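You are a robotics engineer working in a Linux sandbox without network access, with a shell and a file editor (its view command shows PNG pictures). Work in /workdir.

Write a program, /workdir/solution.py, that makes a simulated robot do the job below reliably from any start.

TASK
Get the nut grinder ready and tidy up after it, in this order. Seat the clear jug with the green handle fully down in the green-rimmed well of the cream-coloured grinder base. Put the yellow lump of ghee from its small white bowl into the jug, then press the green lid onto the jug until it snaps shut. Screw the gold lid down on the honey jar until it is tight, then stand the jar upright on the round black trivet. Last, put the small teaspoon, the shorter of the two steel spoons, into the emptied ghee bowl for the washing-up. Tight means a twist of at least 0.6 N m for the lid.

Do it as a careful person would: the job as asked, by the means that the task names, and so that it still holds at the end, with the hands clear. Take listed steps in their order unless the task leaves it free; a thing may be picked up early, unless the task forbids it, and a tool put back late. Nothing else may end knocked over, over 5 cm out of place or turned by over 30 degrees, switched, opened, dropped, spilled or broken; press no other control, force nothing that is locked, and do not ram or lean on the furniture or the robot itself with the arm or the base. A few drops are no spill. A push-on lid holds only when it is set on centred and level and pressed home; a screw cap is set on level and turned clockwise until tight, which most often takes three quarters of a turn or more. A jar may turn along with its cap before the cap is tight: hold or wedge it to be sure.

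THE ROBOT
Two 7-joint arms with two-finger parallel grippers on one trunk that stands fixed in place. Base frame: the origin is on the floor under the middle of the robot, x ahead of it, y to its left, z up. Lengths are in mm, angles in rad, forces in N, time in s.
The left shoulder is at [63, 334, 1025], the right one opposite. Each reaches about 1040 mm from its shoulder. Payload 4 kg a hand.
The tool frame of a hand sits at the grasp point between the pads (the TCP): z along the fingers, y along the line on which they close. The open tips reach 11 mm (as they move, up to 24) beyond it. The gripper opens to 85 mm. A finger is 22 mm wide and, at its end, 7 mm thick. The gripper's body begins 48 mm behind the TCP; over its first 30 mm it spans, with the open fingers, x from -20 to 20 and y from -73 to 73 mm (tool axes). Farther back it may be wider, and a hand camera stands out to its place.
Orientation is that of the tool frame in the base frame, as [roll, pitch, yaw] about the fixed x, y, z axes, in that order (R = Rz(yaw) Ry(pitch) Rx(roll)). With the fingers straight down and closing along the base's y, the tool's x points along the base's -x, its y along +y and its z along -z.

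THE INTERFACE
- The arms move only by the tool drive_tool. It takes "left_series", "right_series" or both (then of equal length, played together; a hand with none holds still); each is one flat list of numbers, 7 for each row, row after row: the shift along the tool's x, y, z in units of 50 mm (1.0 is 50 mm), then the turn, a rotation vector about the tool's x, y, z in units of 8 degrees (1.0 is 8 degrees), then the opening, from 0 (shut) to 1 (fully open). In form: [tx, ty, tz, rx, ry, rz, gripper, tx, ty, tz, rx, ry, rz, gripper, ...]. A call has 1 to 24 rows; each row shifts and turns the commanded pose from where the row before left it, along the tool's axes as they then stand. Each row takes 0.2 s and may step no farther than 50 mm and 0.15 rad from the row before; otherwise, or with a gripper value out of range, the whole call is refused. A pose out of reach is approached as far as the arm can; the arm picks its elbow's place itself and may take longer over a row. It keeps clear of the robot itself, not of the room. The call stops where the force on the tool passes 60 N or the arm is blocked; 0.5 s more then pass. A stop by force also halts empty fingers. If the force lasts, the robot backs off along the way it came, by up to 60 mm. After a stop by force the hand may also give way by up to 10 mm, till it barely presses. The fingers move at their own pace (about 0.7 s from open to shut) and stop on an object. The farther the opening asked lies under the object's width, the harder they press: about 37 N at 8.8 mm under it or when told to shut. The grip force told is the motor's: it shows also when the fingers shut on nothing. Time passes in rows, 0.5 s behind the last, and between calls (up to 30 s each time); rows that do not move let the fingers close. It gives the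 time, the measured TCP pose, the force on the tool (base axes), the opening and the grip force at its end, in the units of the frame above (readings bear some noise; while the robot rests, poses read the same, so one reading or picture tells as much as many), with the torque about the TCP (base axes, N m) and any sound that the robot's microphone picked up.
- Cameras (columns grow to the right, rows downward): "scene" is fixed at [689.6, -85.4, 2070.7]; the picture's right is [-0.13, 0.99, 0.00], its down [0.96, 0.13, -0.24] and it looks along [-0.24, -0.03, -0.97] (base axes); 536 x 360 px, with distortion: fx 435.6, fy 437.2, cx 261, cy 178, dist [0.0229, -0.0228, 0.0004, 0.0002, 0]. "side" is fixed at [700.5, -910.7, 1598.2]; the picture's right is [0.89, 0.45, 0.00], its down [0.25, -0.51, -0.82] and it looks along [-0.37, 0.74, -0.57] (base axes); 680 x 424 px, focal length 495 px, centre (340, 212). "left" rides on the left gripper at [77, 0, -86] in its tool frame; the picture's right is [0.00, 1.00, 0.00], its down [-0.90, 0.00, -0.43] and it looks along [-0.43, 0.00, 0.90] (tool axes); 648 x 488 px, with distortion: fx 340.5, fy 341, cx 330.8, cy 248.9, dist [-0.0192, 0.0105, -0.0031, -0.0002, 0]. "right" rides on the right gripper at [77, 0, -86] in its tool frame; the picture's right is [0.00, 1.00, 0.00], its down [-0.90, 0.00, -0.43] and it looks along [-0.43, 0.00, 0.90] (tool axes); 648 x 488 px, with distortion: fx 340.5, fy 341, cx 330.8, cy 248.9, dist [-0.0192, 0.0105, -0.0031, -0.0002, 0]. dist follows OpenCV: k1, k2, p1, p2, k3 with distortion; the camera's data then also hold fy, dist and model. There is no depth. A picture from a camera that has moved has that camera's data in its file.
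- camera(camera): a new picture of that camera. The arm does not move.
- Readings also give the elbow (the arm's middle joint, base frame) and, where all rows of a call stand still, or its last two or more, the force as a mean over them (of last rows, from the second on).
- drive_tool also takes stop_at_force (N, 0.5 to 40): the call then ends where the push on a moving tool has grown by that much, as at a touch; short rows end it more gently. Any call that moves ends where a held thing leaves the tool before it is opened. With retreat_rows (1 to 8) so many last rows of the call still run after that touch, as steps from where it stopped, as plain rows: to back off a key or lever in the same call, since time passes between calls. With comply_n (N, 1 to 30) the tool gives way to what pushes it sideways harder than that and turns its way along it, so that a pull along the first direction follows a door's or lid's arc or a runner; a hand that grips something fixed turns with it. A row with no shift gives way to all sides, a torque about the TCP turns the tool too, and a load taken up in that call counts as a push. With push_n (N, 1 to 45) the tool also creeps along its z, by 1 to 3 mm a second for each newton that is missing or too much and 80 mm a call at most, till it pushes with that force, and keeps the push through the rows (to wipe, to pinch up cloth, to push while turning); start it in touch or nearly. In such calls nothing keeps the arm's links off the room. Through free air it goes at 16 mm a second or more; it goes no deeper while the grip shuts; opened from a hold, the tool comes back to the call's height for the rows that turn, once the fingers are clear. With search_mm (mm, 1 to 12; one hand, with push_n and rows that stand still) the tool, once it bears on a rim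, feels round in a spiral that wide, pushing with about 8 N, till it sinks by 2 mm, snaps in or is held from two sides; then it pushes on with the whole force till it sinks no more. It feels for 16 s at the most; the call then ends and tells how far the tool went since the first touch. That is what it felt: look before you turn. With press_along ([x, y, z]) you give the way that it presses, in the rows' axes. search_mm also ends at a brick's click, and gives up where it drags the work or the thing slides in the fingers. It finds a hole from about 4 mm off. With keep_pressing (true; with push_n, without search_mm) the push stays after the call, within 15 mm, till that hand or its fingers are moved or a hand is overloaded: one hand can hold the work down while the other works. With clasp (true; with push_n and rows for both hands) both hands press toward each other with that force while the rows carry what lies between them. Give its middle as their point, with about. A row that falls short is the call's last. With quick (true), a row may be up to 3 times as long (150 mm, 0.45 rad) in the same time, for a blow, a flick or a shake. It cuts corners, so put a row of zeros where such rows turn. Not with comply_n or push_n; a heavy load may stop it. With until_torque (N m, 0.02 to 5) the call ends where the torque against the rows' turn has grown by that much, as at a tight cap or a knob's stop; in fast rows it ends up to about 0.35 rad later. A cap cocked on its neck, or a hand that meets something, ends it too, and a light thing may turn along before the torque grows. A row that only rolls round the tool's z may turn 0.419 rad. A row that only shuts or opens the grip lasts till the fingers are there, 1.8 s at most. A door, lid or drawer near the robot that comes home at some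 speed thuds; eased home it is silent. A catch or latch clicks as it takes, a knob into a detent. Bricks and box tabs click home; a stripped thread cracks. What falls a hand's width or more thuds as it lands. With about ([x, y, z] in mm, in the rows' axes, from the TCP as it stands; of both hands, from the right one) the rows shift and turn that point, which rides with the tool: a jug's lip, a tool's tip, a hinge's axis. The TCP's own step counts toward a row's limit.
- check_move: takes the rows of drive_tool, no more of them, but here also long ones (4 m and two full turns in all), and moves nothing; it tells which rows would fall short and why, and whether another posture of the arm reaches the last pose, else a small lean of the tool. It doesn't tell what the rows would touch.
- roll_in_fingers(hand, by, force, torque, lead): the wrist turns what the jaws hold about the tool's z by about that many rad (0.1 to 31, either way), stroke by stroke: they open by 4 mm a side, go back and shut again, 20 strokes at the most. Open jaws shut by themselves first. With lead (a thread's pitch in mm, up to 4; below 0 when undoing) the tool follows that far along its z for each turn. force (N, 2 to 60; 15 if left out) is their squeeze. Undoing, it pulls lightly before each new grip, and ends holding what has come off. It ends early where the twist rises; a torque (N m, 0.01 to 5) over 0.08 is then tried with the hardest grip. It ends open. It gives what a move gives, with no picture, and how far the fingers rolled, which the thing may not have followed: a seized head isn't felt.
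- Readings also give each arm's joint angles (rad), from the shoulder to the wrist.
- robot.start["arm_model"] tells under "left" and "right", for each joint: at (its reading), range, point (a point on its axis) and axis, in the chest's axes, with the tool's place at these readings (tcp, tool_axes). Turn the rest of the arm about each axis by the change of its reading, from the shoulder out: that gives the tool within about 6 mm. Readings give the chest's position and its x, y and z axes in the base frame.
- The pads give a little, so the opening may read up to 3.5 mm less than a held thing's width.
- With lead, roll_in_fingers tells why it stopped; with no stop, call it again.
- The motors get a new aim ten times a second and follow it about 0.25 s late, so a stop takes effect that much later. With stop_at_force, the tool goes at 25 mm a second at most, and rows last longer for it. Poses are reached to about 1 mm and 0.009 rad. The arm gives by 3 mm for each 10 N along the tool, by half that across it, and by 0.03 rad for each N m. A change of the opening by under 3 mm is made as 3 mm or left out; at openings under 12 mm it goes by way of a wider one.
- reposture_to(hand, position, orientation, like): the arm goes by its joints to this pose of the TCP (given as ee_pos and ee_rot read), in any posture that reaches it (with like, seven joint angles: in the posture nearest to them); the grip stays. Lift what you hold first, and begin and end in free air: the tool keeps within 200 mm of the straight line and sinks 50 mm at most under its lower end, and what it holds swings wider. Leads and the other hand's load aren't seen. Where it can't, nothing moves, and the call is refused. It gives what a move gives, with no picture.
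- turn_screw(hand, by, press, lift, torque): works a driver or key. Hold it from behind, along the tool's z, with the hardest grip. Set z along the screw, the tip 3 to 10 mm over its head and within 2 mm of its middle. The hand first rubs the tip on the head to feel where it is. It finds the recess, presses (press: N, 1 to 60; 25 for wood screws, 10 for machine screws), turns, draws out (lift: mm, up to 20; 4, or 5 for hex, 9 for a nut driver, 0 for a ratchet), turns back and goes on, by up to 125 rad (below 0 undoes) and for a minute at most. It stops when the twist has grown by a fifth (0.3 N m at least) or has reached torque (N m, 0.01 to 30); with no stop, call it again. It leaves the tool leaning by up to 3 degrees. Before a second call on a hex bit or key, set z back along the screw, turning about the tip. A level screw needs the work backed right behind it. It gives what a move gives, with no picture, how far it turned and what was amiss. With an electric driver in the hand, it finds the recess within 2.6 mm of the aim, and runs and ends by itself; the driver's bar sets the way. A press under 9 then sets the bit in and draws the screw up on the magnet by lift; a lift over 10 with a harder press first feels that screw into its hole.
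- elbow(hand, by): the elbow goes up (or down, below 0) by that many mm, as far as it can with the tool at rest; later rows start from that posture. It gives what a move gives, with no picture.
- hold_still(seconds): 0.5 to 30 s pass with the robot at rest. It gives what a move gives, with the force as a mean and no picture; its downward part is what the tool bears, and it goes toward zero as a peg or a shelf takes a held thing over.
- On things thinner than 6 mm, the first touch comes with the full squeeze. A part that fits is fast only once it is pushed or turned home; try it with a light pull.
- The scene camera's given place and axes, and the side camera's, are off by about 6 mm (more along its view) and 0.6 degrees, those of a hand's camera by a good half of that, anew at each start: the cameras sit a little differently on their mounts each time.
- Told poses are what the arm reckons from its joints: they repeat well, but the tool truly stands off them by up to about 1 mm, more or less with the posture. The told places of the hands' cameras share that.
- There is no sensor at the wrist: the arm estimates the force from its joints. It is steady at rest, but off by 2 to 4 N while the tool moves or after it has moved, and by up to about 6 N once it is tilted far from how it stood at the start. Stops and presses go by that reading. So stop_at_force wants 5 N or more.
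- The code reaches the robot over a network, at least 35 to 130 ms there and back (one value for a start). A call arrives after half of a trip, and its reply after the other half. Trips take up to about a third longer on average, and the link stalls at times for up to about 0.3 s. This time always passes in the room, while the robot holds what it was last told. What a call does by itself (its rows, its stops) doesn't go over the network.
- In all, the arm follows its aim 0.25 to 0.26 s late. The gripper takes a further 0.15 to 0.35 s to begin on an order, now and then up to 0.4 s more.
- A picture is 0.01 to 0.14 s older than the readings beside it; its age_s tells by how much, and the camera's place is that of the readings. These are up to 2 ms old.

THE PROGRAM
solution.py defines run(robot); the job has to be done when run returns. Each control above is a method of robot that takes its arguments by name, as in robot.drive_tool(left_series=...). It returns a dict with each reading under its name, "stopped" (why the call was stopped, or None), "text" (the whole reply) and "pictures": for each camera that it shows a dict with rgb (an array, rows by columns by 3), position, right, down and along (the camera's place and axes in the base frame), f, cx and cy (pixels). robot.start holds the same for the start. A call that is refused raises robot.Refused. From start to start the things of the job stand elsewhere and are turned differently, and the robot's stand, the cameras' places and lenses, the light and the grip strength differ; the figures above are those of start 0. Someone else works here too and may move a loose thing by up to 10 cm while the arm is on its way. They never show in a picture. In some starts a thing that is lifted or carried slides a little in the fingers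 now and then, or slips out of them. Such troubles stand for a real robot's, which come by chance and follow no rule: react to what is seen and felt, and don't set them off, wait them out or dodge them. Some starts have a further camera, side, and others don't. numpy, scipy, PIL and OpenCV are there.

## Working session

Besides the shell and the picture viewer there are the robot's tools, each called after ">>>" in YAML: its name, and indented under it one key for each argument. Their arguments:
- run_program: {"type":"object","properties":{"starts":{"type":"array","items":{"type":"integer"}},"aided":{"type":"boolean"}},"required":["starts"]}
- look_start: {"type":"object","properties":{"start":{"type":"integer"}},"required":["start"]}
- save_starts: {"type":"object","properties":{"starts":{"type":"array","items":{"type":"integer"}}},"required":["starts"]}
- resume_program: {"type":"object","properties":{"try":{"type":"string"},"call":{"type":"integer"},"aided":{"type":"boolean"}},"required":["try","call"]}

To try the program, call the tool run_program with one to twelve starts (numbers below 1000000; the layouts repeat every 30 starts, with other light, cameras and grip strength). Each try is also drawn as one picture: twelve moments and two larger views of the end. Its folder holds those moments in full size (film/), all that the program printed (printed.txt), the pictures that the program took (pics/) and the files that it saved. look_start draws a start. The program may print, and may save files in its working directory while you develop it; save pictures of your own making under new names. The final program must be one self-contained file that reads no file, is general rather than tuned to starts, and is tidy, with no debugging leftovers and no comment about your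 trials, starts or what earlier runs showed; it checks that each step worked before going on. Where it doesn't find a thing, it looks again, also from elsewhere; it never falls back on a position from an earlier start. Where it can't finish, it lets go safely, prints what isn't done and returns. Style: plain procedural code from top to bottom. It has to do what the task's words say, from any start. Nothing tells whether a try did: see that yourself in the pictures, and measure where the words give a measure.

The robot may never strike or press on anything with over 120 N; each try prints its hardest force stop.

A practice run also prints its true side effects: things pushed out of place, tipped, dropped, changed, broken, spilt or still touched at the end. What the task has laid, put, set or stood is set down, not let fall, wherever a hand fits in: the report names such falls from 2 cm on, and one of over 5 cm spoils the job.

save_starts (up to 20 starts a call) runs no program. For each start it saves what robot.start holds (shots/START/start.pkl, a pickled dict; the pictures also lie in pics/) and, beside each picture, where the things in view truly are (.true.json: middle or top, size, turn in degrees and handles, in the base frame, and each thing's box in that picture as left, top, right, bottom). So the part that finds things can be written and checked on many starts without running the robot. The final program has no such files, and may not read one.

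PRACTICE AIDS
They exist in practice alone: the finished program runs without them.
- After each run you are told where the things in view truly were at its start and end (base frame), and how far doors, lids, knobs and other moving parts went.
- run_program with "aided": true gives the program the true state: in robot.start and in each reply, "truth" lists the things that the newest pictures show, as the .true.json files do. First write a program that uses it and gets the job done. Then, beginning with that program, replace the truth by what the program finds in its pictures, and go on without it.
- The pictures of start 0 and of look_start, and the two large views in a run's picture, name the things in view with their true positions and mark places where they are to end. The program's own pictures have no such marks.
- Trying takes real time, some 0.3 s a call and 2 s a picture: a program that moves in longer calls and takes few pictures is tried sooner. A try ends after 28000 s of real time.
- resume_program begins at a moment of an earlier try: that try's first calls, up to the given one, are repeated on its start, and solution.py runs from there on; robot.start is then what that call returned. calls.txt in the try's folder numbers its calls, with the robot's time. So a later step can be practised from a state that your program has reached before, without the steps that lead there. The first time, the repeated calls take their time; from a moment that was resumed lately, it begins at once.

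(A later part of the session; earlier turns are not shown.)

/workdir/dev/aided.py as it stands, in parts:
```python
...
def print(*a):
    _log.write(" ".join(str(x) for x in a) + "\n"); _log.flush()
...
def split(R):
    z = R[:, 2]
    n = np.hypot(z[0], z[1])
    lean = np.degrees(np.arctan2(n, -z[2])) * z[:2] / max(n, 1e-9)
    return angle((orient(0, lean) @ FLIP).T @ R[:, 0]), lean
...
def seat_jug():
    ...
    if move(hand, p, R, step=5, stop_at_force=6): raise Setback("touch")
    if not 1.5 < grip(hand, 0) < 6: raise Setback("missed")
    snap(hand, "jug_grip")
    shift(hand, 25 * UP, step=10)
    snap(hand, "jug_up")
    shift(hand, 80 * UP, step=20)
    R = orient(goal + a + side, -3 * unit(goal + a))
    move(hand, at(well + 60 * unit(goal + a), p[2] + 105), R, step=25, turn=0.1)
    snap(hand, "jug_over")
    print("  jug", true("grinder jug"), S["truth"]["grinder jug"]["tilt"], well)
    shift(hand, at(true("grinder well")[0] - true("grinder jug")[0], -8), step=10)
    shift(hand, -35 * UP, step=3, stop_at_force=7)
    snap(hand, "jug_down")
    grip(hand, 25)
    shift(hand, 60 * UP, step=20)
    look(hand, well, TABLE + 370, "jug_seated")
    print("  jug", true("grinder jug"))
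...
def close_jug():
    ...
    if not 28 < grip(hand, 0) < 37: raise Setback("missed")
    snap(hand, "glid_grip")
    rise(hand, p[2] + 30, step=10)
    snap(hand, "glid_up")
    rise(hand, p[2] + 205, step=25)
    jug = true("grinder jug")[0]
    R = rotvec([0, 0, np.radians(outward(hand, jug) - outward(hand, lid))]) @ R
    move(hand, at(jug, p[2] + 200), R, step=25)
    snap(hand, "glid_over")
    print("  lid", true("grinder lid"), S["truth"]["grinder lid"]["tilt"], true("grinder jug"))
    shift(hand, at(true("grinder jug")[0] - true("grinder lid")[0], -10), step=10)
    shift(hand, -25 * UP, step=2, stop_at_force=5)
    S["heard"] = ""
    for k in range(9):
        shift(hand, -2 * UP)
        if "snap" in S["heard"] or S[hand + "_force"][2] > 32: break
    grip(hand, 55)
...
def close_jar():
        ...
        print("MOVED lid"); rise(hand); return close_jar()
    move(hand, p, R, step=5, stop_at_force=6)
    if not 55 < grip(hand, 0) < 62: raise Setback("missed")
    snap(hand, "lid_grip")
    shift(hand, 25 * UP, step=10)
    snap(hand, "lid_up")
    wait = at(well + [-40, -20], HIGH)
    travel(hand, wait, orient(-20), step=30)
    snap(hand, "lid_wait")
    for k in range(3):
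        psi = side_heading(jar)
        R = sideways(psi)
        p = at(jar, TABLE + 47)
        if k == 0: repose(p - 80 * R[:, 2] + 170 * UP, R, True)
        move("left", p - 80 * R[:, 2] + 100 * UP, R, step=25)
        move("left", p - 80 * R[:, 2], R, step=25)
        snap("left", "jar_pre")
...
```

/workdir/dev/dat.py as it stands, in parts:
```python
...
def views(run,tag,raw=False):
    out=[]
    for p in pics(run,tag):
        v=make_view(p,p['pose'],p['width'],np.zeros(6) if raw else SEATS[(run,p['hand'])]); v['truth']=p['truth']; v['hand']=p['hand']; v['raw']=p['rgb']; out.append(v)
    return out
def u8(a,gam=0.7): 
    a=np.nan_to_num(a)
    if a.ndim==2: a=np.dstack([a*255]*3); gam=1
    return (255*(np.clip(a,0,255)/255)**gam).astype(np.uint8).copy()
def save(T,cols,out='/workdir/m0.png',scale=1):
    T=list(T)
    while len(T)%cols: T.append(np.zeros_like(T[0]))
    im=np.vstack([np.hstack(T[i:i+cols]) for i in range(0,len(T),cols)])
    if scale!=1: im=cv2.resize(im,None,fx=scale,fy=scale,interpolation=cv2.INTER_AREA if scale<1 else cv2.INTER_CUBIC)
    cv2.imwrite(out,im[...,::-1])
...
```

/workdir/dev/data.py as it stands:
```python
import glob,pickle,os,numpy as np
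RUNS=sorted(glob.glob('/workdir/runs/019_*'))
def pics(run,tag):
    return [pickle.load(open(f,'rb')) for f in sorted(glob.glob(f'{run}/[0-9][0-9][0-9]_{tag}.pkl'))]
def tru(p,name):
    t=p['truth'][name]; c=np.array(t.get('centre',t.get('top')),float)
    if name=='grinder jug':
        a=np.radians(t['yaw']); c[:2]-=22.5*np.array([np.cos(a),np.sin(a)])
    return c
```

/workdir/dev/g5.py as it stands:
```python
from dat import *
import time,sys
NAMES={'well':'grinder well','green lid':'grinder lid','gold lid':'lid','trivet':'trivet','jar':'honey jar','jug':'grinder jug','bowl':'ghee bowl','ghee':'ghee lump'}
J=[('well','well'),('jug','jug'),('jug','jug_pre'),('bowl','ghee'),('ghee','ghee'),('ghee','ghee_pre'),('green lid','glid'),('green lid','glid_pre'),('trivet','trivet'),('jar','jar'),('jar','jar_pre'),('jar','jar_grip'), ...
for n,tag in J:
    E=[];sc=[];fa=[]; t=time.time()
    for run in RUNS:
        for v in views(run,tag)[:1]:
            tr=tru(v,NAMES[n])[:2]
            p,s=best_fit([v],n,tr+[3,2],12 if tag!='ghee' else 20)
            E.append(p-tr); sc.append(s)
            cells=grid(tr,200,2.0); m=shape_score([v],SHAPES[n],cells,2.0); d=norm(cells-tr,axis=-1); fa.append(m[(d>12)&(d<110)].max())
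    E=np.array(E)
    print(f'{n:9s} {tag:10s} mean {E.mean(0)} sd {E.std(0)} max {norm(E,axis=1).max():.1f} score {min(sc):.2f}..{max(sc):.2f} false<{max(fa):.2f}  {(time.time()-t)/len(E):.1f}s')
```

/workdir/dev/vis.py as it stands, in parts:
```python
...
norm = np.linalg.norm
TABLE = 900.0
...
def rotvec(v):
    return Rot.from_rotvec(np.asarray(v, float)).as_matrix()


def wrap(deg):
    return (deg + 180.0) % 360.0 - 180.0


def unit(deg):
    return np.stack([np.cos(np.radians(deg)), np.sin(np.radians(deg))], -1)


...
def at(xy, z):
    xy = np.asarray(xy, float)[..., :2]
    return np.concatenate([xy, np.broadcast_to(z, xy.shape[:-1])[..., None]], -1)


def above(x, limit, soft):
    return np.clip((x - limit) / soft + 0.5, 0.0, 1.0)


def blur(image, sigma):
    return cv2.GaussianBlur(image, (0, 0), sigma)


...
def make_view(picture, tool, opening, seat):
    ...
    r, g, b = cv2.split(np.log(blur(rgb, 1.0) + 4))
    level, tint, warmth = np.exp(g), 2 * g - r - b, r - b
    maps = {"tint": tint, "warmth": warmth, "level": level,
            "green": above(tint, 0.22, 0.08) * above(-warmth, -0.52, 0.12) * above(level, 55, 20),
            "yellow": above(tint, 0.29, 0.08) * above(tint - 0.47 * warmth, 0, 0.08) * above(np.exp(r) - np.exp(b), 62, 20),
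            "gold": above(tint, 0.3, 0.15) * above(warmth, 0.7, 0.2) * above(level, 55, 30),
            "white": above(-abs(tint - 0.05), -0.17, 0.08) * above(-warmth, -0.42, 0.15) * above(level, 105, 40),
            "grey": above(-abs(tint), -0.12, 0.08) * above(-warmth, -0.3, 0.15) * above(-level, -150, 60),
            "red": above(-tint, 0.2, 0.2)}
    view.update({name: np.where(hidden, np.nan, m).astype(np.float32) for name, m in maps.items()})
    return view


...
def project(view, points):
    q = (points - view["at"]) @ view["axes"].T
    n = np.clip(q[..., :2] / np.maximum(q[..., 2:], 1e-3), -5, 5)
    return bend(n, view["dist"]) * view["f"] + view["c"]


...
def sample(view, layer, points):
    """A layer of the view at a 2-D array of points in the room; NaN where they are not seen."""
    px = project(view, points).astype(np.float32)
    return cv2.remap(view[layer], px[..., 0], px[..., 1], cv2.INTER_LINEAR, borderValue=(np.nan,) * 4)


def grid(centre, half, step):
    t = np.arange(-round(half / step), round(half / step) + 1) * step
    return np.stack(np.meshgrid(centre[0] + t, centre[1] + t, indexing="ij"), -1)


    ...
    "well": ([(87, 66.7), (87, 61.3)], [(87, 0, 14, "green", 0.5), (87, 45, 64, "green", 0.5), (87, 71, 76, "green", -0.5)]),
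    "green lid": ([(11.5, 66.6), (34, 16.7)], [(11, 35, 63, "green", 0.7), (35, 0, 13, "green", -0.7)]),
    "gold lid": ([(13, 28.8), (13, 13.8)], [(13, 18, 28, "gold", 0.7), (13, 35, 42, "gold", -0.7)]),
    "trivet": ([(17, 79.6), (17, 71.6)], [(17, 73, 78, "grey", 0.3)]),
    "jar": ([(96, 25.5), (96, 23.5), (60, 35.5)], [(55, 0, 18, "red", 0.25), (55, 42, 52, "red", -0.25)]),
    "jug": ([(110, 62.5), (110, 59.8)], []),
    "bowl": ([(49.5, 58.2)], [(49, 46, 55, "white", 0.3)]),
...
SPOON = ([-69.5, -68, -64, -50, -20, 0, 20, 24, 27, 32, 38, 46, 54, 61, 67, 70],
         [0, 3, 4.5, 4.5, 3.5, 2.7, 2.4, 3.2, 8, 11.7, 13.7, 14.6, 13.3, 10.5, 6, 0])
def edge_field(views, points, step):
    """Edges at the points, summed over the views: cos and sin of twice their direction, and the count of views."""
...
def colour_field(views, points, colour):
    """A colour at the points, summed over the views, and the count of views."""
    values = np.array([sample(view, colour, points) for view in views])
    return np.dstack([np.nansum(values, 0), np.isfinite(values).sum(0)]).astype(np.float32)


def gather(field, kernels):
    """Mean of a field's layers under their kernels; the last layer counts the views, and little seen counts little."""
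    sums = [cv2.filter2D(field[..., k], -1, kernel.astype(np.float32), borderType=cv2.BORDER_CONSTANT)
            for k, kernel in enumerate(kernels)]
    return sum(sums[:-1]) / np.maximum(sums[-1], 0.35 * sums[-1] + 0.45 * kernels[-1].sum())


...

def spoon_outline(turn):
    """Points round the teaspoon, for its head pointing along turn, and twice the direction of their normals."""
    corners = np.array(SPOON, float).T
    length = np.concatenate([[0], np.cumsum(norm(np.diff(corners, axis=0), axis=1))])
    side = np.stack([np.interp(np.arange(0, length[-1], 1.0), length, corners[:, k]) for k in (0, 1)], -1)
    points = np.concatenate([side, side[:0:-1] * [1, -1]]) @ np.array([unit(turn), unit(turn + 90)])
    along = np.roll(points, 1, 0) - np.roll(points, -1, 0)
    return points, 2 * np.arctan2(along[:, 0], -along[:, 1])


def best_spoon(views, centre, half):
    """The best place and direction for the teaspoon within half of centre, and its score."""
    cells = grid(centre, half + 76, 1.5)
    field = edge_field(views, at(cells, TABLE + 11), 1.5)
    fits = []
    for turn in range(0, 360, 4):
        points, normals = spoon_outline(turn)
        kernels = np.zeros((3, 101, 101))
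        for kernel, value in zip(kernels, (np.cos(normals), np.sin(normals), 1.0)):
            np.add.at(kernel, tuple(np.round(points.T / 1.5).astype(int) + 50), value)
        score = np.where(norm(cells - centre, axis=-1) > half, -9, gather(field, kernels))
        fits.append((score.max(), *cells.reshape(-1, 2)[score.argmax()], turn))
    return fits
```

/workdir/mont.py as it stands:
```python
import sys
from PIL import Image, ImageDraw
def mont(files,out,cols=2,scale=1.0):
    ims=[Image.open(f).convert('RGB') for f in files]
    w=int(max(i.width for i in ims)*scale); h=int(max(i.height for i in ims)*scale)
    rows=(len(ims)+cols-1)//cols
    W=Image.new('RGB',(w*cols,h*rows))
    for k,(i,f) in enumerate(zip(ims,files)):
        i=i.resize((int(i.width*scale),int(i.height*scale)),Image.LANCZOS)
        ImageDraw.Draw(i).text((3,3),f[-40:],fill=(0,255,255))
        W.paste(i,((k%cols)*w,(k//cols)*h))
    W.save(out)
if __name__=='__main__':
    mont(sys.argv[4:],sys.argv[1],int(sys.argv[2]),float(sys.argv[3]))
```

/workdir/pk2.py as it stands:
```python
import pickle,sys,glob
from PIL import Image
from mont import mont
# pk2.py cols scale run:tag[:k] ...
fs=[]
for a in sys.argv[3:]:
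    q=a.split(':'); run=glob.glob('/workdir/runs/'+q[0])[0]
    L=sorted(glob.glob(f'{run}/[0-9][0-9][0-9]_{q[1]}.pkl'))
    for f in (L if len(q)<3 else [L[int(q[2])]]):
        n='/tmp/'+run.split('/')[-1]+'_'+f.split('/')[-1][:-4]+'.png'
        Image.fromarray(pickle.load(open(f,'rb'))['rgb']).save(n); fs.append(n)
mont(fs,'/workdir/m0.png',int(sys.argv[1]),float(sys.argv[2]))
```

View /workdir/m0.png

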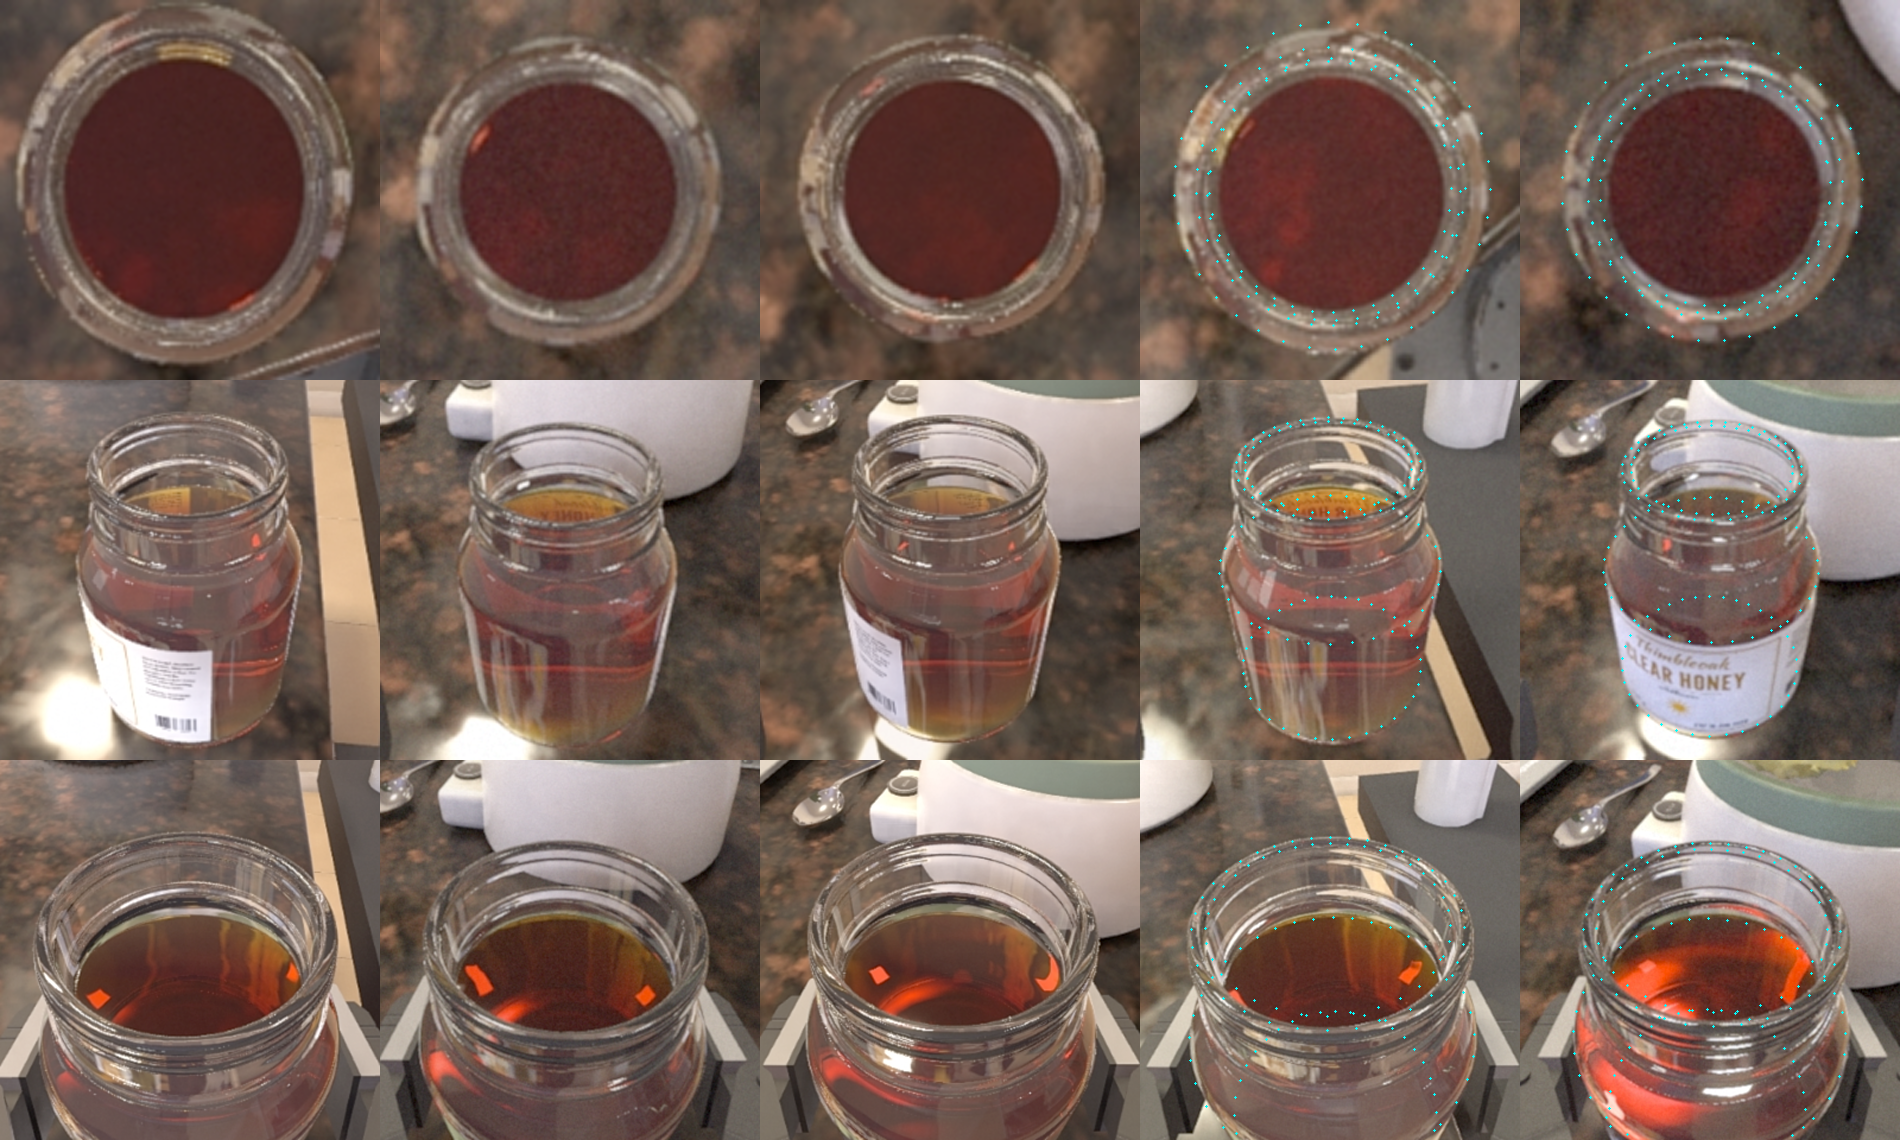

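```bash
cd /workdir/dev; python - <<'E'
s=open('vis.py').read()
s=s.replace('''    "jug": ([(110''','''    "honey": ([(85, 21.7)], [(85, 0, 21, "red", 0.7), (85, 23, 27, "red", -0.7)]),
    "neck": ([(95.5, 25.8), (96, 23.3)], []),
    "jug": ([(110''')
s+='''

def held_fit(view, rings, foot, axes):
    """Pose of a round thing in the fingers, which may have slid and turned about their closing line.

    It was taken with its foot's middle and its axes as given, in the tool's frame. Returns them as they are
    now in the room, and the score.
    """
    gx, gy = (cv2.Sobel(blur(view["log"], 1.0), -1, *order) / 8 for order in ((1, 0), (0, 1)))
    strength = (gx * gx + gy * gy).sum(-1, keepdims=True) + 0.12 ** 2
    view = {**view, "edges": np.dstack([(gx * gx - gy * gy).sum(-1), 2 * (gx * gy).sum(-1)]) / strength}
    round_it = [unit(np.linspace(0, 360, int(30 + 1.5 * r), endpoint=False)) for _, r in rings]
    points = foot + np.concatenate([at(r * u, h) for (h, r), u in zip(rings, round_it)]) @ axes.T
    along = np.concatenate([at(u[:, ::-1] * [-1, 1], 0) for u in round_it]) @ axes.T
    tcp, R = view["tool"]
    best = np.zeros(4)
    for spans in ([4, 1, 8, 16], [1.5, 1, 2, 4], [0.5, 0.5, 0.6, 1.2]):
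        steps = [np.linspace(-1, 1, n) * span for n, span in zip((7, 3, 11, 17), spans)]
        tries = best + np.stack(np.meshgrid(*steps), -1).reshape(-1, 4)
        turns = R @ rotvec(np.radians(tries[:, 3:]) * [0, 1, 0])
        places = tcp + (tries[:, :3] @ R.T)[:, None] + points @ turns.transpose(0, 2, 1)
        tangent = project(view, places + 0.2 * along @ turns.transpose(0, 2, 1)) - project(view, places)
        twice = 2 * np.arctan2(tangent[..., 0], -tangent[..., 1])
        edges = sample(view, "edges", places)
        fit = edges[..., 0] * np.cos(twice) + edges[..., 1] * np.sin(twice)
        score = np.nansum(fit, 1) / np.maximum(np.isfinite(fit).sum(1), np.isfinite(fit).sum(1).mean())
        k = score.argmax()
        best = tries[k]
    return tcp + R @ best[:3] + turns[k] @ foot, turns[k] @ axes, score[k], best
'''
open('vis.py','w').write(s)
s=open('g5.py').read()
s=s.replace("'jug':'grinder jug'","'jug':'grinder jug','honey':'honey jar','neck':'honey jar'").replace("for n,tag in J:","if sys.argv[1:]: J=[a.split(':') for a in sys.argv[1:]]\nfor n,tag in J:")
open('g5.py','w').write(s)
E
python g5.py honey:jar neck:jar neck:jar_pre neck:jar_grip
cat > g7.py <<'E'
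from dat import *
import time
for name,tn,t0,tags,rings in [('green lid','grinder lid','glid_pre',['glid_up','glid_over'],[(11.5,66.6),(35,16.5)]),('gold lid','lid','lid_pre',['lid_up','lid_wait','both_r'],[(13,28.8),(13,21.8),(13,13.8)]),('jug','grinder jug','jug_pre',['jug_up','jug_over'],[(110,62.5),(110,59.8),(28,6),(3,56.5)])]:
    print(name)
    for run in RUNS:
        g=views(run,t0.replace('pre','grip'))[-1]; c=at(tru(g,tn),900.); p,R=g['tool']; s=run[-3:]
        for tag in tags:
            v=views(run,tag)[-1]; t=time.time()
            f,A,sc,b=held_fit(v,rings,R.T@(c-p),R.T)
            T=v['truth'][tn]; h=T['size'][2]/2
            s+=f" | {np.round(f+A[:,2]*h-tru(v,tn),1)} tilt {np.degrees(np.arccos(min(1,A[2,2]))):.1f}/{T['tilt']} s{sc:.2f}"
        print(s,b)
E
python g7.py
```

```text
honey     jar        mean [-0.13  0.65] sd [0.44 0.52] max 1.4 score 1.21..1.51 false<0.91  0.1s
neck      jar        mean [-1.23  0.67] sd [1.44 1.71] max 4.6 score 0.51..0.60 false<0.62  0.1s
neck      jar_pre    mean [0.38 2.89] sd [1.6  0.88] max 4.9 score 0.42..0.56 false<0.49  0.1s
neck      jar_grip   mean [0.12 1.4 ] sd [0.99 1.88] max 6.3 score 0.47..0.62 false<0.44  0.1s
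green lid
102 | [-0.4  0.3 -0.6] tilt 1.3/0 s0.77 | [-0.1  0.8 -0.6] tilt 0.7/0 s0.73 [ 0.33 -0.5   0.8  -0.55]
104 | [0.3 0.6 0.3] tilt 5.5/0 s0.73 | [-0.7 -0.3 -1.3] tilt 0.4/0 s0.69 [-0.33 -0.5   0.52 -0.2 ]
105 | [0.1 0.6 0.5] tilt 5.4/0 s0.75 | [-0.4  1.  -4.4] tilt 4.3/4 s0.45 [ 1.67 -2.5   3.8  -4.4 ]
107 | [ 0.7 -0.9 -1.2] tilt 0.7/0 s0.76 | [-0.7  0.5 -1.9] tilt 0.7/4 s0.59 [-0.33 -1.    0.8  -0.5 ]
108 | [0.4 0.5 0.2] tilt 5.8/0 s0.74 | [ 1.2 -0.8  0.9] tilt 6.3/7 s0.33 [-1.  -1.  -1.2  6.1]
109 | [0.6 0.7 0.8] tilt 5.5/0 s0.74 | [0.4 1.1 0.6] tilt 5.8/0 s0.68 [ 2.5   0.   -0.28 -5.85]
110 | [0.7 0.5 2.2] tilt 5.5/0 s0.76 | [0.3 0.9 1.4] tilt 0.4/0 s0.70 [ 0.17  0.   -0.8   0.  ]
111 | [0.6 0.4 0.1] tilt 0.3/0 s0.76 | [1.1 0.5 0.9] tilt 5.2/0 s0.67 [ 3.33  0.   -0.96 -5.2 ]
112 | [-0.9  0.8  0.1] tilt 0.6/0 s0.76 | [0.3 1.1 1.1] tilt 5.9/0 s0.67 [ 2.5  -0.5  -0.84 -5.7 ]
117 | [ 0.2  0.3 -0.4] tilt 1.0/0 s0.77 | [-0.3  0.1  0.2] tilt 1.9/9 s0.34 [-1.   -2.5   0.64  1.85]
119 | [-0.2 -0.  -0.1] tilt 0.7/0 s0.79 | [ 0.1  0.1 -0.6] tilt 0.6/0 s0.72 [-0.33 -0.5   0.52  0.3 ]
125 | [-0.3 -0.4  0.2] tilt 0.7/0 s0.76 | [ 0.6 -0.2  1. ] tilt 5.4/0 s0.67 [ 2.33  0.5  -0.56 -5.55]
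gold lid
102 | [-1.3  0.2 -0.6] tilt 0.2/1 s0.59 | [ 0.8 -0.1  2.3] tilt 1.3/0 s0.66 | [-2.7  2.  -2.1] tilt 0.1/0 s0.33 [-4.    0.    0.48  0.05]
104 | [-2.  -0.3 -0.2] tilt 0.5/0 s0.52 | [-3.8  0.5 -4.3] tilt 1.5/0 s0.69 | [-3.4  2.  -2.6] tilt 0.5/0 s0.35 [-4.67  1.    2.08 -0.25]
105 | [-3.3 -0.4 -2.9] tilt 2.8/1 s0.61 | [-4.6  1.5 -4.5] tilt 1.3/1 s0.70 | [ 0.9 -2.9  0.6] tilt 7.1/1 s0.32 [ 4.5   0.   -2.52 -7.  ]
107 | [ 1.  -0.5 -0.4] tilt 0.2/0 s0.58 | [-5.1  0.5 -6.3] tilt 0.5/1 s0.61 | [-0.9 -1.8  1. ] tilt 1.6/1 s0.37 [ 0.33  1.   -1.88  1.65]
108 | [-2.9 -1.6 -3.2] tilt 4.2/0 s0.60 | [-0.6 -0.  -1.2] tilt 2.1/0 s0.65 | [ 0.8 -1.8 -0.2] tilt 8.6/0 s0.36 [ 3.83  0.5   0.2  -8.7 ]
109 | [-0.9 -1.  -0.6] tilt 0.7/0 s0.42 | [-3.5  1.6 -5.1] tilt 1.2/1 s0.66 | [-0.6  0.1  0.1] tilt 1.1/0 s0.43 [-0.83  0.   -0.92  1.  ]
110 | [ 0.3 -0.8 -0.1] tilt 1.3/1 s0.55 | [-0.4  0.6 -0.1] tilt 2.7/0 s0.60 | [-1.3  2.5  0.1] tilt 0.7/0 s0.36 [-1.67  0.   -1.24 -0.5 ]
111 | [ 0.9 -1.1  3.6] tilt 2.1/1 s0.38 | [-2.   1.2 -3.4] tilt 1.9/1 s0.62 | [ 1.  -1.7 -1.1] tilt 8.9/1 s0.35 [ 4.5   0.    0.4  -8.85]
112 | [-2.1  0.9 -1. ] tilt 2.1/0 s0.57 | [-0.9  0.   0.1] tilt 2.4/0 s0.56 | [ 0.4 -2.4  0.7] tilt 7.9/0 s0.33 [ 4.5  -1.   -0.92 -7.85]
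117 | [-2.   1.  -0.5] tilt 1.0/1 s0.39 | [-2.1  0.4 -2.1] tilt 3.0/0 s0.65 | [-2.7  1.3 -1.5] tilt 2.4/2 s0.40 [-3.67  1.    0.64  1.9 ]
119 | [-0.8 -1.3 -0.8] tilt 0.9/0 s0.41 | [-1.4  0.5 -3.2] tilt 1.1/0 s0.63 | [ 0.6 -1.7 -1. ] tilt 8.5/0 s0.38 [ 4.    0.5   1.32 -8.8 ]
125 | [-0.8  0.1 -0. ] tilt 0.3/1 s0.41 | [-3.1  2.  -4.1] tilt 2.9/1 s0.52 | [-0.7 -0.4  0. ] tilt 0.4/0 s0.36 [-0.83  1.   -0.8   0.5 ]
jug
102 | [-1.2  0.3  2.3] tilt 0.4/0 s0.43 | [0.9 0.7 4.8] tilt 0.5/0 s0.42 [ 0.83  1.   -4.56  0.15]
104 | [-0.9  1.7 -2.3] tilt 0.2/0 s0.40 | [ 0.5 -0.2  2.1] tilt 0.1/0 s0.44 [-0.5   0.   -1.72 -0.35]
105 | [-0.8 -0.   2.2] tilt 0.4/0 s0.43 | [-0.8  0.   1.5] tilt 0.2/0 s0.45 [-0.5  -1.   -1.44 -0.35]
107 | [-1.1  0.2 -0.8] tilt 0.3/0 s0.42 | [-0.3 -0.5 -0.7] tilt 0.7/0 s0.46 [-0.83  0.5   0.6  -0.5 ]
108 | [0.3 0.6 0.9] tilt 0.4/0 s0.43 | [-1.  -0.2  0.4] tilt 0.4/0 s0.46 [-0.5  -1.   -0.28 -0.35]
109 | [-0.7 -0.5  3.6] tilt 0.1/0 s0.43 | [-1.7  0.1  1.3] tilt 0.0/0 s0.48 [-0.17 -1.   -0.96 -0.35]
110 | [0.4 0.2 3. ] tilt 0.3/0 s0.48 | [-1.7 -0.2  1.5] tilt 0.4/0 s0.45 [-0.17 -1.5  -0.36 -0.2 ]
111 | [0.7 1.1 0.7] tilt 0.7/0 s0.44 | [-1.4  0.4  0.1] tilt 0.6/0 s0.46 [ 0.83 -1.5   0.2  -0.65]
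112 | [-0.1 -0.4  2.6] tilt 0.3/0 s0.40 | [-1.2  0.3  1.7] tilt 0.4/0 s0.45 [-0.5  -1.5  -1.12 -0.5 ]
117 | [-0.9  1.3  0.9] tilt 0.4/0 s0.41 | [-1.1  0.3  0.4] tilt 0.1/0 s0.49 [-0.33 -0.5   4.92  0.  ]
119 | [-0.1  0.6  1.7] tilt 0.1/0 s0.40 | [-0.4  0.1  1.1] tilt 0.2/1 s0.48 [-0.17  0.   -0.8  -0.3 ]
125 | [-1.  -0.5  2.5] tilt 0.3/0 s0.43 | [-1.1  0.   1.2] tilt 0.4/0 s0.47 [-0.5 -0.5 -0.6 -0.5]
```

```bash
cd /workdir; python pk2.py 4 0.7 019_start105:glid_up 019_start105:glid_over 019_start107:glid_over 019_start108:glid_over 019_start117:glid_up 019_start117:glid_over 019_start117:lid_up 019_start117:both_r; grep -h -A3 "  lid ((" runs/019_start117/log.txt | cut -c1-150 | head -5;  grep -B9 "  lid ((" runs/019_start117/log.txt | cut -c1-110 | head -10
```

```text
(no output)
```

View /workdir/m0.png

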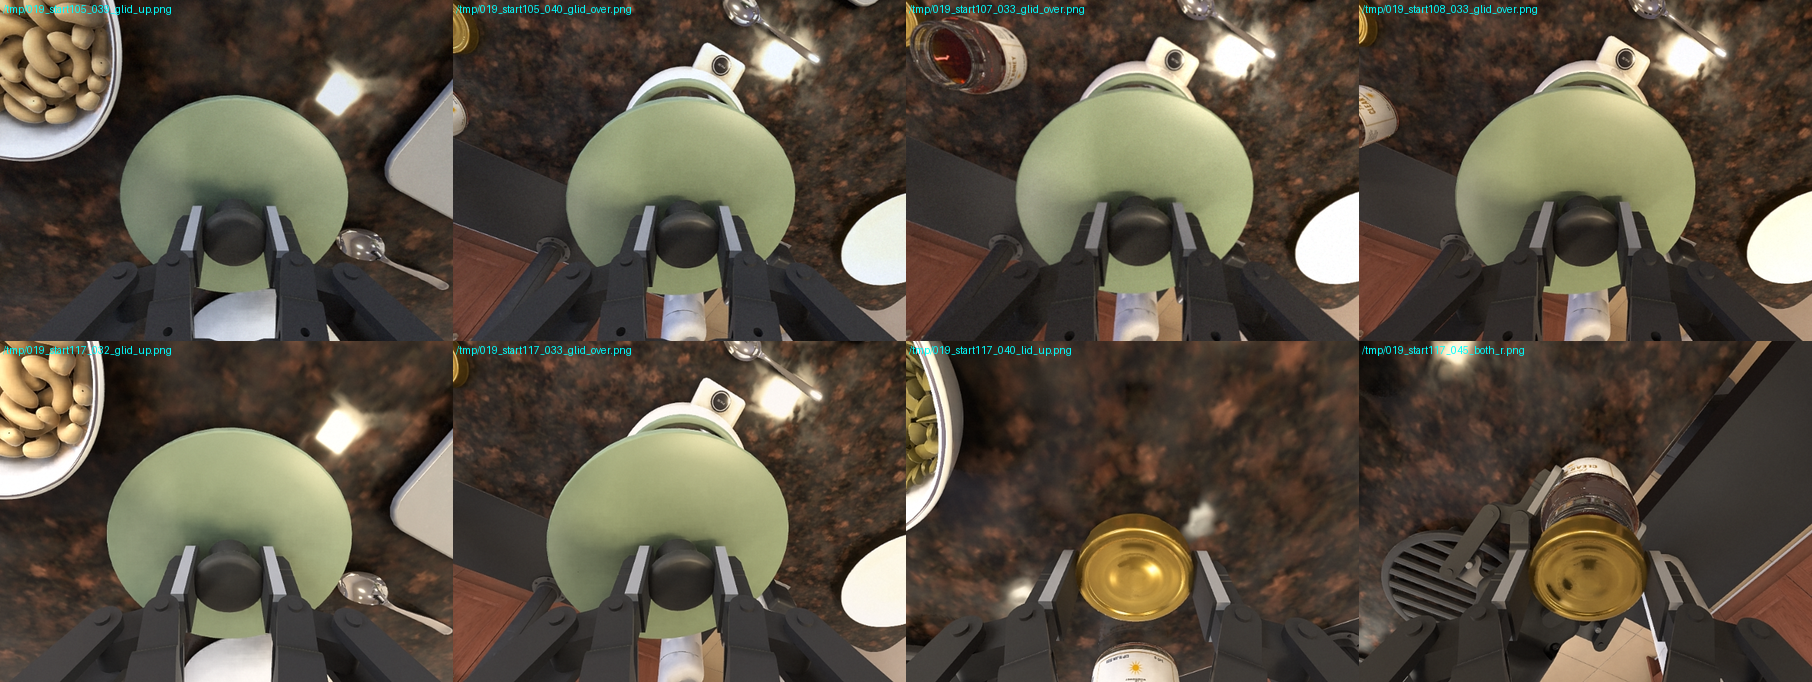

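```bash
cd /workdir/dev; cat >> vis.py <<'E'


def held_disc(view, radius, middle, axes):
    """Middle and axes of the green lid's rim as the view shows it, from a guess, and the share of it seen."""
    rim = at(radius * unit(np.arange(0, 360, 2.0)), 0)
    spokes = rim[:, None] / radius

    def posed(x):
        return middle + x[:3], rotvec([x[3], x[4], 0]) @ axes

    x = np.zeros(5)
    for reach in (14, 6, 3):
        centre, turned = posed(x)
        steps = np.arange(-reach, reach + 0.1, 0.25)
        points = centre + (rim[:, None] + spokes * steps[:, None]) @ turned.T
        tone = cv2.GaussianBlur(np.exp(sample(view, "log", points)), (7, 3), 1.2)
        slope = np.nan_to_num(-np.gradient(tone[..., 1], axis=1) ** 1, nan=0.0)
        slope = np.nan_to_num(norm(np.gradient(tone, axis=1), axis=-1))
        k = slope.argmax(1)
        rows = np.arange(len(rim))
        inside = sample(view, "green", points - 2.5 * spokes @ turned.T)[rows, k]
        good = (inside > 0.5) & (slope[rows, k] > 2)
        if good.sum() < 40:
            return middle, axes, 0.0, x
        sight = points[rows, k][good] - view["at"]

        def misfit(x):
            centre, turned = posed(x)
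            hit = view["at"] + sight * ((centre - view["at"]) @ turned[:, 2] / (sight @ turned[:, 2]))[:, None]
            return norm(hit - centre, axis=1) - radius

        x = least_squares(misfit, x, loss="cauchy", f_scale=reach / 10, x_scale=[1, 1, 1, 0.02, 0.02]).x
    return *posed(x), (abs(misfit(x)) < 0.6).sum() / len(rim), x
E
cat > g8.py <<'E'
from dat import *
tn='grinder lid'
for run in RUNS:
    g=views(run,'glid_grip')[-1]; c=at(tru(g,tn),911.5); p,R=g['tool']; s=run[-3:]
    for tag in ['glid_grip','glid_up','glid_over']:
        v=views(run,tag)[-1]; q,Q=v['tool']
        f,A,sc,b=held_disc(v,66.6,q+Q@R.T@(c-p),Q@R.T)
        T=v['truth'][tn]
        s+=f" | {np.round(f+A[:,2]*6.5-tru(v,tn),1)} tilt {np.round(np.degrees(A[:,2]@orient),1) if (orient:=rotvec([0,0,np.arctan2(Q[1,0],Q[0,0])])[:,:2]) is None else np.round(np.degrees(A[:,2]@orient),1)}/{T['tilt']} s{sc:.2f}"
    print(s)
E
python g8.py
```

```text
102 | [-0.6  0.2 -0.7] tilt [ 0.5 -0.4]/0 s0.56 | [-0.3  0.  -1.1] tilt [ 0.7 -0.4]/0 s0.57 | [-0.3  0.7 -0.7] tilt [0.7 0.2]/0 s0.56
104 | [ 0.  -0.2 -1.2] tilt [ 0.8 -0.5]/0 s0.45 | [ 0.3 -0.2 -0.8] tilt [ 0.8 -0.8]/0 s0.49 | [-0.2 -0.6 -1.7] tilt [0.9 0.1]/0 s0.42
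105 | [ 0.3  0.3 -0.8] tilt [ 1.1 -0.4]/0 s0.56 | [ 0.1 -0.1 -0.9] tilt [ 1.1 -0.9]/0 s0.54 | [-0.1  0.6 -0.8] tilt [ 1.7 -3.6]/4 s0.52
107 | [ 0.1 -1.3 -1.3] tilt [0.2 0.1]/0 s0.50 | [ 1.4 -1.5 -1.2] tilt [ 0.9 -0.7]/0 s0.53 | [ 0.8 -0.4 -2.1] tilt [ 1.7 -3.1]/4 s0.44
108 | [-0.8  0.  -0.6] tilt [0.2 0. ]/0 s0.53 | [-0.1 -0.1 -1.1] tilt [ 0.9 -0.5]/0 s0.56 | [-0.2  0.1 -1.5] tilt [ 1.3 -6.8]/7 s0.47
109 | [ 0.1 -0.4 -0.9] tilt [ 0.7 -0.5]/0 s0.47 | [ 0.4 -0.  -0.5] tilt [ 0.8 -0.6]/0 s0.50 | [ 0.1  0.6 -0.8] tilt [ 1.  -0.1]/0 s0.47
110 | [-0.4 -0.4  0.7] tilt [-0.1  0.3]/0 s0.50 | [0.3 0.  0.8] tilt [ 0.9 -0.4]/0 s0.54 | [-0.   1.1  1. ] tilt [0.  0.3]/0 s0.52
111 | [ 1.1  0.  -0.1] tilt [ 0.7 -0.8]/0 s0.52 | [ 1.1  0.3 -0. ] tilt [ 0.8 -0.8]/0 s0.50 | [ 0.9 -0.2 -0.2] tilt [ 0.7 -0.5]/0 s0.52
112 | [-0.2  0.1 -0.5] tilt [ 0.7 -0.2]/0 s0.59 | [-0.7  0.4 -0.3] tilt [ 0.8 -0.6]/0 s0.57 | [-0.4  0.6 -0.2] tilt [ 1.  -0.1]/0 s0.58
117 | [ 0.4 -0.3 -0.2] tilt [ 0.6 -0.3]/0 s0.59 | [ 0.4  0.  -0.6] tilt [ 1.1 -0.3]/0 s0.58 | [-0.1 -0.5 -1. ] tilt [ 1.2 -8.8]/9 s0.56
119 | [-0.3  0.1 -0.5] tilt [0.1 0.2]/0 s0.62 | [-0.2 -0.3 -0.2] tilt [ 0.6 -0.1]/0 s0.60 | [ 0.5  0.1 -0.6] tilt [0.  0.2]/0 s0.52
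125 | [ 0.  -0.3 -0.5] tilt [0.7 0.2]/0 s0.61 | [-0.4 -0.5 -0. ] tilt [0.7 0.3]/0 s0.62 | [-0.2 -0.5 -0.1] tilt [0.6 0.3]/0 s0.56
```

```bash
cd /workdir/dev; grep -h CHANGE ../runs/019_*/log.txt ../runs/017_*/log.txt | grep -v "ghee\|teaspoon \[.*9[4-9].\.\] ->" | cut -c1-120 | head; python - <<'E'
s=open('vis.py').read()
i=s.index('def best_spoon'); j=s.index('def held_fit')
s=s[:i]+'''def best_spoon(views, centre, half, turns=np.arange(0, 360, 4), step=1.5):
    """The best middle and direction for the teaspoon within half of centre, and its score."""
    cells = grid(centre, half + 76, step)
    field = edge_field(views, at(cells, TABLE + 11), step)
    n = int(73 / step)
    fits = []
    for turn in turns:
        points, normals = spoon_outline(turn)
        kernels = np.zeros((3, 2 * n + 1, 2 * n + 1))
        for kernel, value in zip(kernels, (np.cos(normals), np.sin(normals), 1.0)):
            np.add.at(kernel, tuple(np.round(points.T / step).astype(int) + n), value)
        score = np.where(norm(cells - centre, axis=-1) > half, -9, gather(field, kernels))
        fits.append((cells.reshape(-1, 2)[score.argmax()], turn, score.max()))
    fits.sort(key=lambda fit: -fit[2])
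    if step > 1:
        fits = [best_spoon(views, place, 5, turn + np.arange(-3, 4), 0.7) for place, turn, _ in fits[:4]]
    return max(fits, key=lambda fit: fit[2])


'''+s[j:]
open('vis.py','w').write(s)
E
cat > g9.py <<'E'
from dat import *
import time
for run in RUNS:
    s=run[-3:]; t=time.time()
    for tag in ['survey','spoon','spoon_pre']:
        V=views(run,'survey_right')+views(run,'survey_left') if tag=='survey' else views(run,tag)[:1]
        c=tru(V[-1],'teaspoon')[:2]; y=V[-1]['truth']['teaspoon']['yaw']
        p,turn,sc=best_spoon(V,c+[5,3],30)
        s+=f' | {np.round(p-c,1)} {wrap(turn-y):.0f} s{sc:.2f}'
        if tag=='survey':
            q=tru(V[-1],'spoon')[:2] if 'spoon' in V[-1]['truth'] else c+[170,-140]
            s+=' long %.2f'%best_spoon(V,q,50)[2]+' left %.2f'%best_spoon(V,np.array([550,250]),300)[2]+' scale %.2f'%best_spoon(V,c+[150,0],90)[2]
    print(s,f'{time.time()-t:.0f}s')
E
python g9.py
```

```text
    CHANGE 66.7 grinder jug [ 570. -329.  955.] -> [ 571. -329.  979.] 89.0 0
    CHANGE 64.4 grinder jug [ 520. -280.  955.] -> [ 520. -280.  980.] 89.0 0
    CHANGE 65.8 grinder jug [ 520. -280.  980.] -> [ 521. -280. 1060.] 89.0 0
    CHANGE 69.3 grinder jug [ 521. -280. 1060.] -> [ 411.  -84. 1059.] 164.0 0
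    CHANGE 70.1 grinder jug [ 410.  -84. 1059.] -> [ 409.  -83. 1052.] 164.0 0
    CHANGE 72.8 grinder jug [ 409.  -83. 1052.] -> [ 410.  -83. 1029.] 164.0 0
    CHANGE 65.2 grinder jug [ 520. -328.  955.] -> [ 551. -382.  955.] 84.0 0
    CHANGE 88.1 grinder jug [ 550. -383.  955.] -> [ 551. -383.  979.] 83.0 0
    CHANGE 89.9 grinder jug [ 551. -383.  979.] -> [ 551. -383. 1060.] 83.0 0
    CHANGE 93.6 grinder jug [ 551. -383. 1060.] -> [ 410. -134. 1059.] 164.0 0
102 | [-1.6  1.5] -1 s0.60 long 0.53 left 0.56 scale 0.50 | [-0.3  1.4] 0 s0.87 | [-0.3  1.5] 0 s0.92 13s
104 | [-0.9  1.5] 0 s0.70 long 0.49 left 0.63 scale 0.45 | [-0.2  1.4] 0 s0.86 | [-1.   1.5] 0 s0.90 13s
105 | [-0.3  1.5] 0 s0.69 long 0.49 left 0.56 scale 0.44 | [-0.3  0.7] 0 s0.85 | [-0.3  2.3] 0 s0.88 14s
107 | [-0.3  0.7] 0 s0.65 long 0.46 left 0.60 scale 0.43 | [-0.3  0. ] 0 s0.86 | [-1.1 -0.7] 0 s0.91 14s
108 | [-0.9  0.8] 0 s0.65 long 0.48 left 0.57 scale 0.43 | [-0.3  0.7] 0 s0.85 | [-0.2  1.3] 0 s0.84 14s
109 | [-0.9  1.5] -1 s0.65 long 0.52 left 0.51 scale 0.51 | [-0.3  1.4] 0 s0.89 | [-0.2  1.5] 0 s0.88 14s
110 | [-0.2  1.5] -1 s0.66 long 0.63 left 0.59 scale 0.50 | [-0.2  0.8] 0 s0.87 | [0.5 2.2] 0 s0.88 13s
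111 | [-0.9  1.5] -1 s0.60 long 0.50 left 0.55 scale 0.43 | [0.4 0.7] 0 s0.88 | [-0.2  0. ] 0 s0.90 14s
112 | [-0.9  2.2] 0 s0.71 long 0.47 left 0.63 scale 0.48 | [-1.   1.5] 0 s0.86 | [-0.2  3. ] 1 s0.88 14s
117 | [-0.2  1.4] 0 s0.70 long 0.51 left 0.68 scale 0.47 | [-0.2  0. ] 0 s0.89 | [-0.3  0.9] 0 s0.93 14s
119 | [-0.3  1.4] -1 s0.66 long 0.63 left 0.59 scale 0.47 | [-0.2  0.7] 0 s0.83 | [-0.2  0.8] 0 s0.87 13s
125 | [-1.   0.8] 0 s0.70 long 0.48 left 0.61 scale 0.46 | [-0.2  0.7] 0 s0.87 | [-0.3  0.9] 0 s0.93 13sgrep: ../runs/017_*/log.txt: No such file or directory
```

```bash
cd /workdir/dev; python - <<'E'
s=open('vis.py').read()
i=s.index('def spoon_outline'); j=s.index('def held_fit')
s=s[:i]+'''def spoon_kernels(turn, step):
    """Kernels for the teaspoon with its head along turn: three for its outline, two for its contrast."""
    outline = np.array(SPOON, float).T
    outline = np.concatenate([outline, outline[-2:0:-1] * [1, -1]]) @ np.array([unit(turn), unit(turn + 90)])
    n = int(80 / step)
    body = cv2.fillPoly(np.zeros((6 * n + 3, 6 * n + 3), np.uint8),
                        [np.round(3 * outline[:, ::-1] / step + 3 * n + 1).astype(np.int32)], 1)
    depth = cv2.distanceTransform(body, cv2.DIST_L2, 5) - cv2.distanceTransform(1 - body, cv2.DIST_L2, 5)
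    depth = blur(depth, 2)[1::3, 1::3] * step / 3
    twice = 2 * np.arctan2(*np.gradient(depth)[::-1])
    edge = np.maximum(1 - abs(depth) / step, 0)
    beside = (abs(depth + 6) < 2.5) / np.sum(abs(depth + 6) < 2.5)
    inside = (depth > 0.5) / np.sum(depth > 0.5)
    lone = edge - 0.7 * beside * edge.sum()
    return [lone * np.cos(twice), lone * np.sin(twice), edge], [inside - beside, inside]


def best_spoon(views, centre, half, turns=np.arange(0, 360, 4), step=1.5):
    """The best middle and direction for the teaspoon within half of centre, and its score."""
    cells = grid(centre, half + 80, step)
    edges = edge_field(views, at(cells, TABLE + 11), step)
    steel = colour_field(views, at(cells, TABLE + 11), "steel")
    fits = []
    for turn in turns:
        outline, contrast = spoon_kernels(turn, step)
        score = gather(edges, outline) + 0.6 * gather(steel, contrast)
        score[norm(cells - centre, axis=-1) > half] = -9
        fits.append((cells.reshape(-1, 2)[score.argmax()], turn, score.max()))
    fits.sort(key=lambda fit: -fit[2])
    if step > 1:
        fits = [best_spoon(views, place, 5, turn + np.arange(-3, 4), 0.7) for place, turn, _ in fits[:4]]
    return max(fits, key=lambda fit: fit[2])


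'''+s[j:]
s=s.replace('''            "red": above''','''            "steel": above(-abs(tint), -0.17, 0.1) * above(-warmth, -0.36, 0.2) * above(np.exp(b), 62, 40),
            "red": above''')
open('vis.py','w').write(s)
E
python g9.py
```

```text
102 | [-1.6  1.5] -1 s0.92 long 0.68 left 0.64 scale 0.52 | [-0.3  1.5] 0 s1.36 | [-0.3  1.5] 0 s1.41 22s
104 | [-0.9  1.5] 0 s1.05 long 0.73 left 0.68 scale 0.47 | [-0.3  1.5] 0 s1.30 | [-1.   1.5] 0 s1.27 21s
105 | [-0.3  1.5] 0 s1.04 long 0.70 left 0.52 scale 0.43 | [-0.3  0.7] 0 s1.31 | [-0.3  2.3] 0 s1.30 20s
107 | [-0.3  0.8] 0 s0.98 long 0.62 left 0.64 scale 0.46 | [-0.3  0. ] 0 s1.30 | [-1.  0.] 0 s1.33 21s
108 | [-0.9  0.8] 0 s0.96 long 0.67 left 0.58 scale 0.46 | [-0.3  0.7] 0 s1.27 | [-0.2  0.8] 0 s1.20 21s
109 | [-0.9  1.5] -1 s0.98 long 0.76 left 0.54 scale 0.47 | [-0.3  1.5] 0 s1.35 | [-0.2  1.5] 0 s1.32 22s
110 | [-0.2  1.5] 0 s1.00 long 0.94 left 0.58 scale 0.48 | [-0.2  0.7] 0 s1.37 | [0.5 2.2] 0 s1.31 21s
111 | [-0.9  1.5] -1 s0.98 long 0.75 left 0.60 scale 0.44 | [0.5 0.8] 0 s1.35 | [-0.2  0. ] 0 s1.37 22s
112 | [-1.   2.3] 0 s1.05 long 0.62 left 0.63 scale 0.44 | [-1.   1.5] 0 s1.32 | [-0.2  3. ] 1 s1.33 22s
117 | [-0.2  0.8] 0 s1.10 long 0.72 left 0.57 scale 0.42 | [-0.2  0.7] 0 s1.38 | [-0.3  0.9] 0 s1.41 22s
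119 | [-0.2  0.7] 0 s1.00 long 0.88 left 0.62 scale 0.47 | [-0.2  0.7] 0 s1.22 | [-0.2  0.1] 0 s1.23 23s
125 | [-1.1  0.8] 0 s1.02 long 0.71 left 0.64 scale 0.42 | [-0.2  0.7] 0 s1.38 | [-0.3  0.8] 0 s1.41 21s
```

```bash
cd /workdir/dev; cat > g10.py <<'E'
from dat import *
T=[]
for run in [RUNS[6],RUNS[10],RUNS[5]]:
    V=views(run,'survey_right')+views(run,'survey_left')
    c=tru(V[-1],'teaspoon')[:2]
    q=tru(V[-1],'spoon')[:2] if 'spoon' in V[-1]['truth'] else c+[170,-140]
    p,turn,sc=best_spoon(V,q,50); print(q,p,turn,sc,V[-1]['truth'].get('spoon'))
    P=at(grid(q,150,0.75),911)
    A=np.array([sample(v,'rgb',P) for v in V]); im=u8(np.nanmean(A,0))
    for u,w in zip(*SPOON):
        for s in (1,-1):
            x=p+u*unit(turn)+s*w*unit(turn+90); ij=((x-P[0,0,:2])/0.75).astype(int); cv2.circle(im,(ij[1],ij[0]),2,(0,255,255),-1)
    T.append(im)
save(T,3)
E
python g10.py 2>/dev/null
```

```text
[ 750. -375.] [ 745.2 -373.6] 185 0.9391960213172275 {'name': 'spoon', 'centre': [750.0, -375.0, 909.0], 'size': [189.0, 39.0, 18.0], 'yaw': -179.0, 'tilt': 0, 'foot_top_z': [900.0, 918.0], 'handles': [[776.0, -374.0, 908.0]]}
[ 750. -375.] [ 742.9 -375.8] 185 0.8783323713911992 {'name': 'spoon', 'centre': [750.0, -375.0, 909.0], 'size': [189.0, 39.0, 18.0], 'yaw': -179.0, 'tilt': 0, 'foot_top_z': [900.0, 918.0], 'handles': [[776.0, -374.0, 908.0]]}
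[ 800. -275.] [ 792.4 -275.8] 184 0.764233686392225 {'name': 'spoon', 'centre': [800.0, -275.0, 909.0], 'size': [189.0, 39.0, 18.0], 'yaw': -179.0, 'tilt': 0, 'foot_top_z': [900.0, 918.0], 'handles': [[826.0, -274.0, 908.0]]}
```

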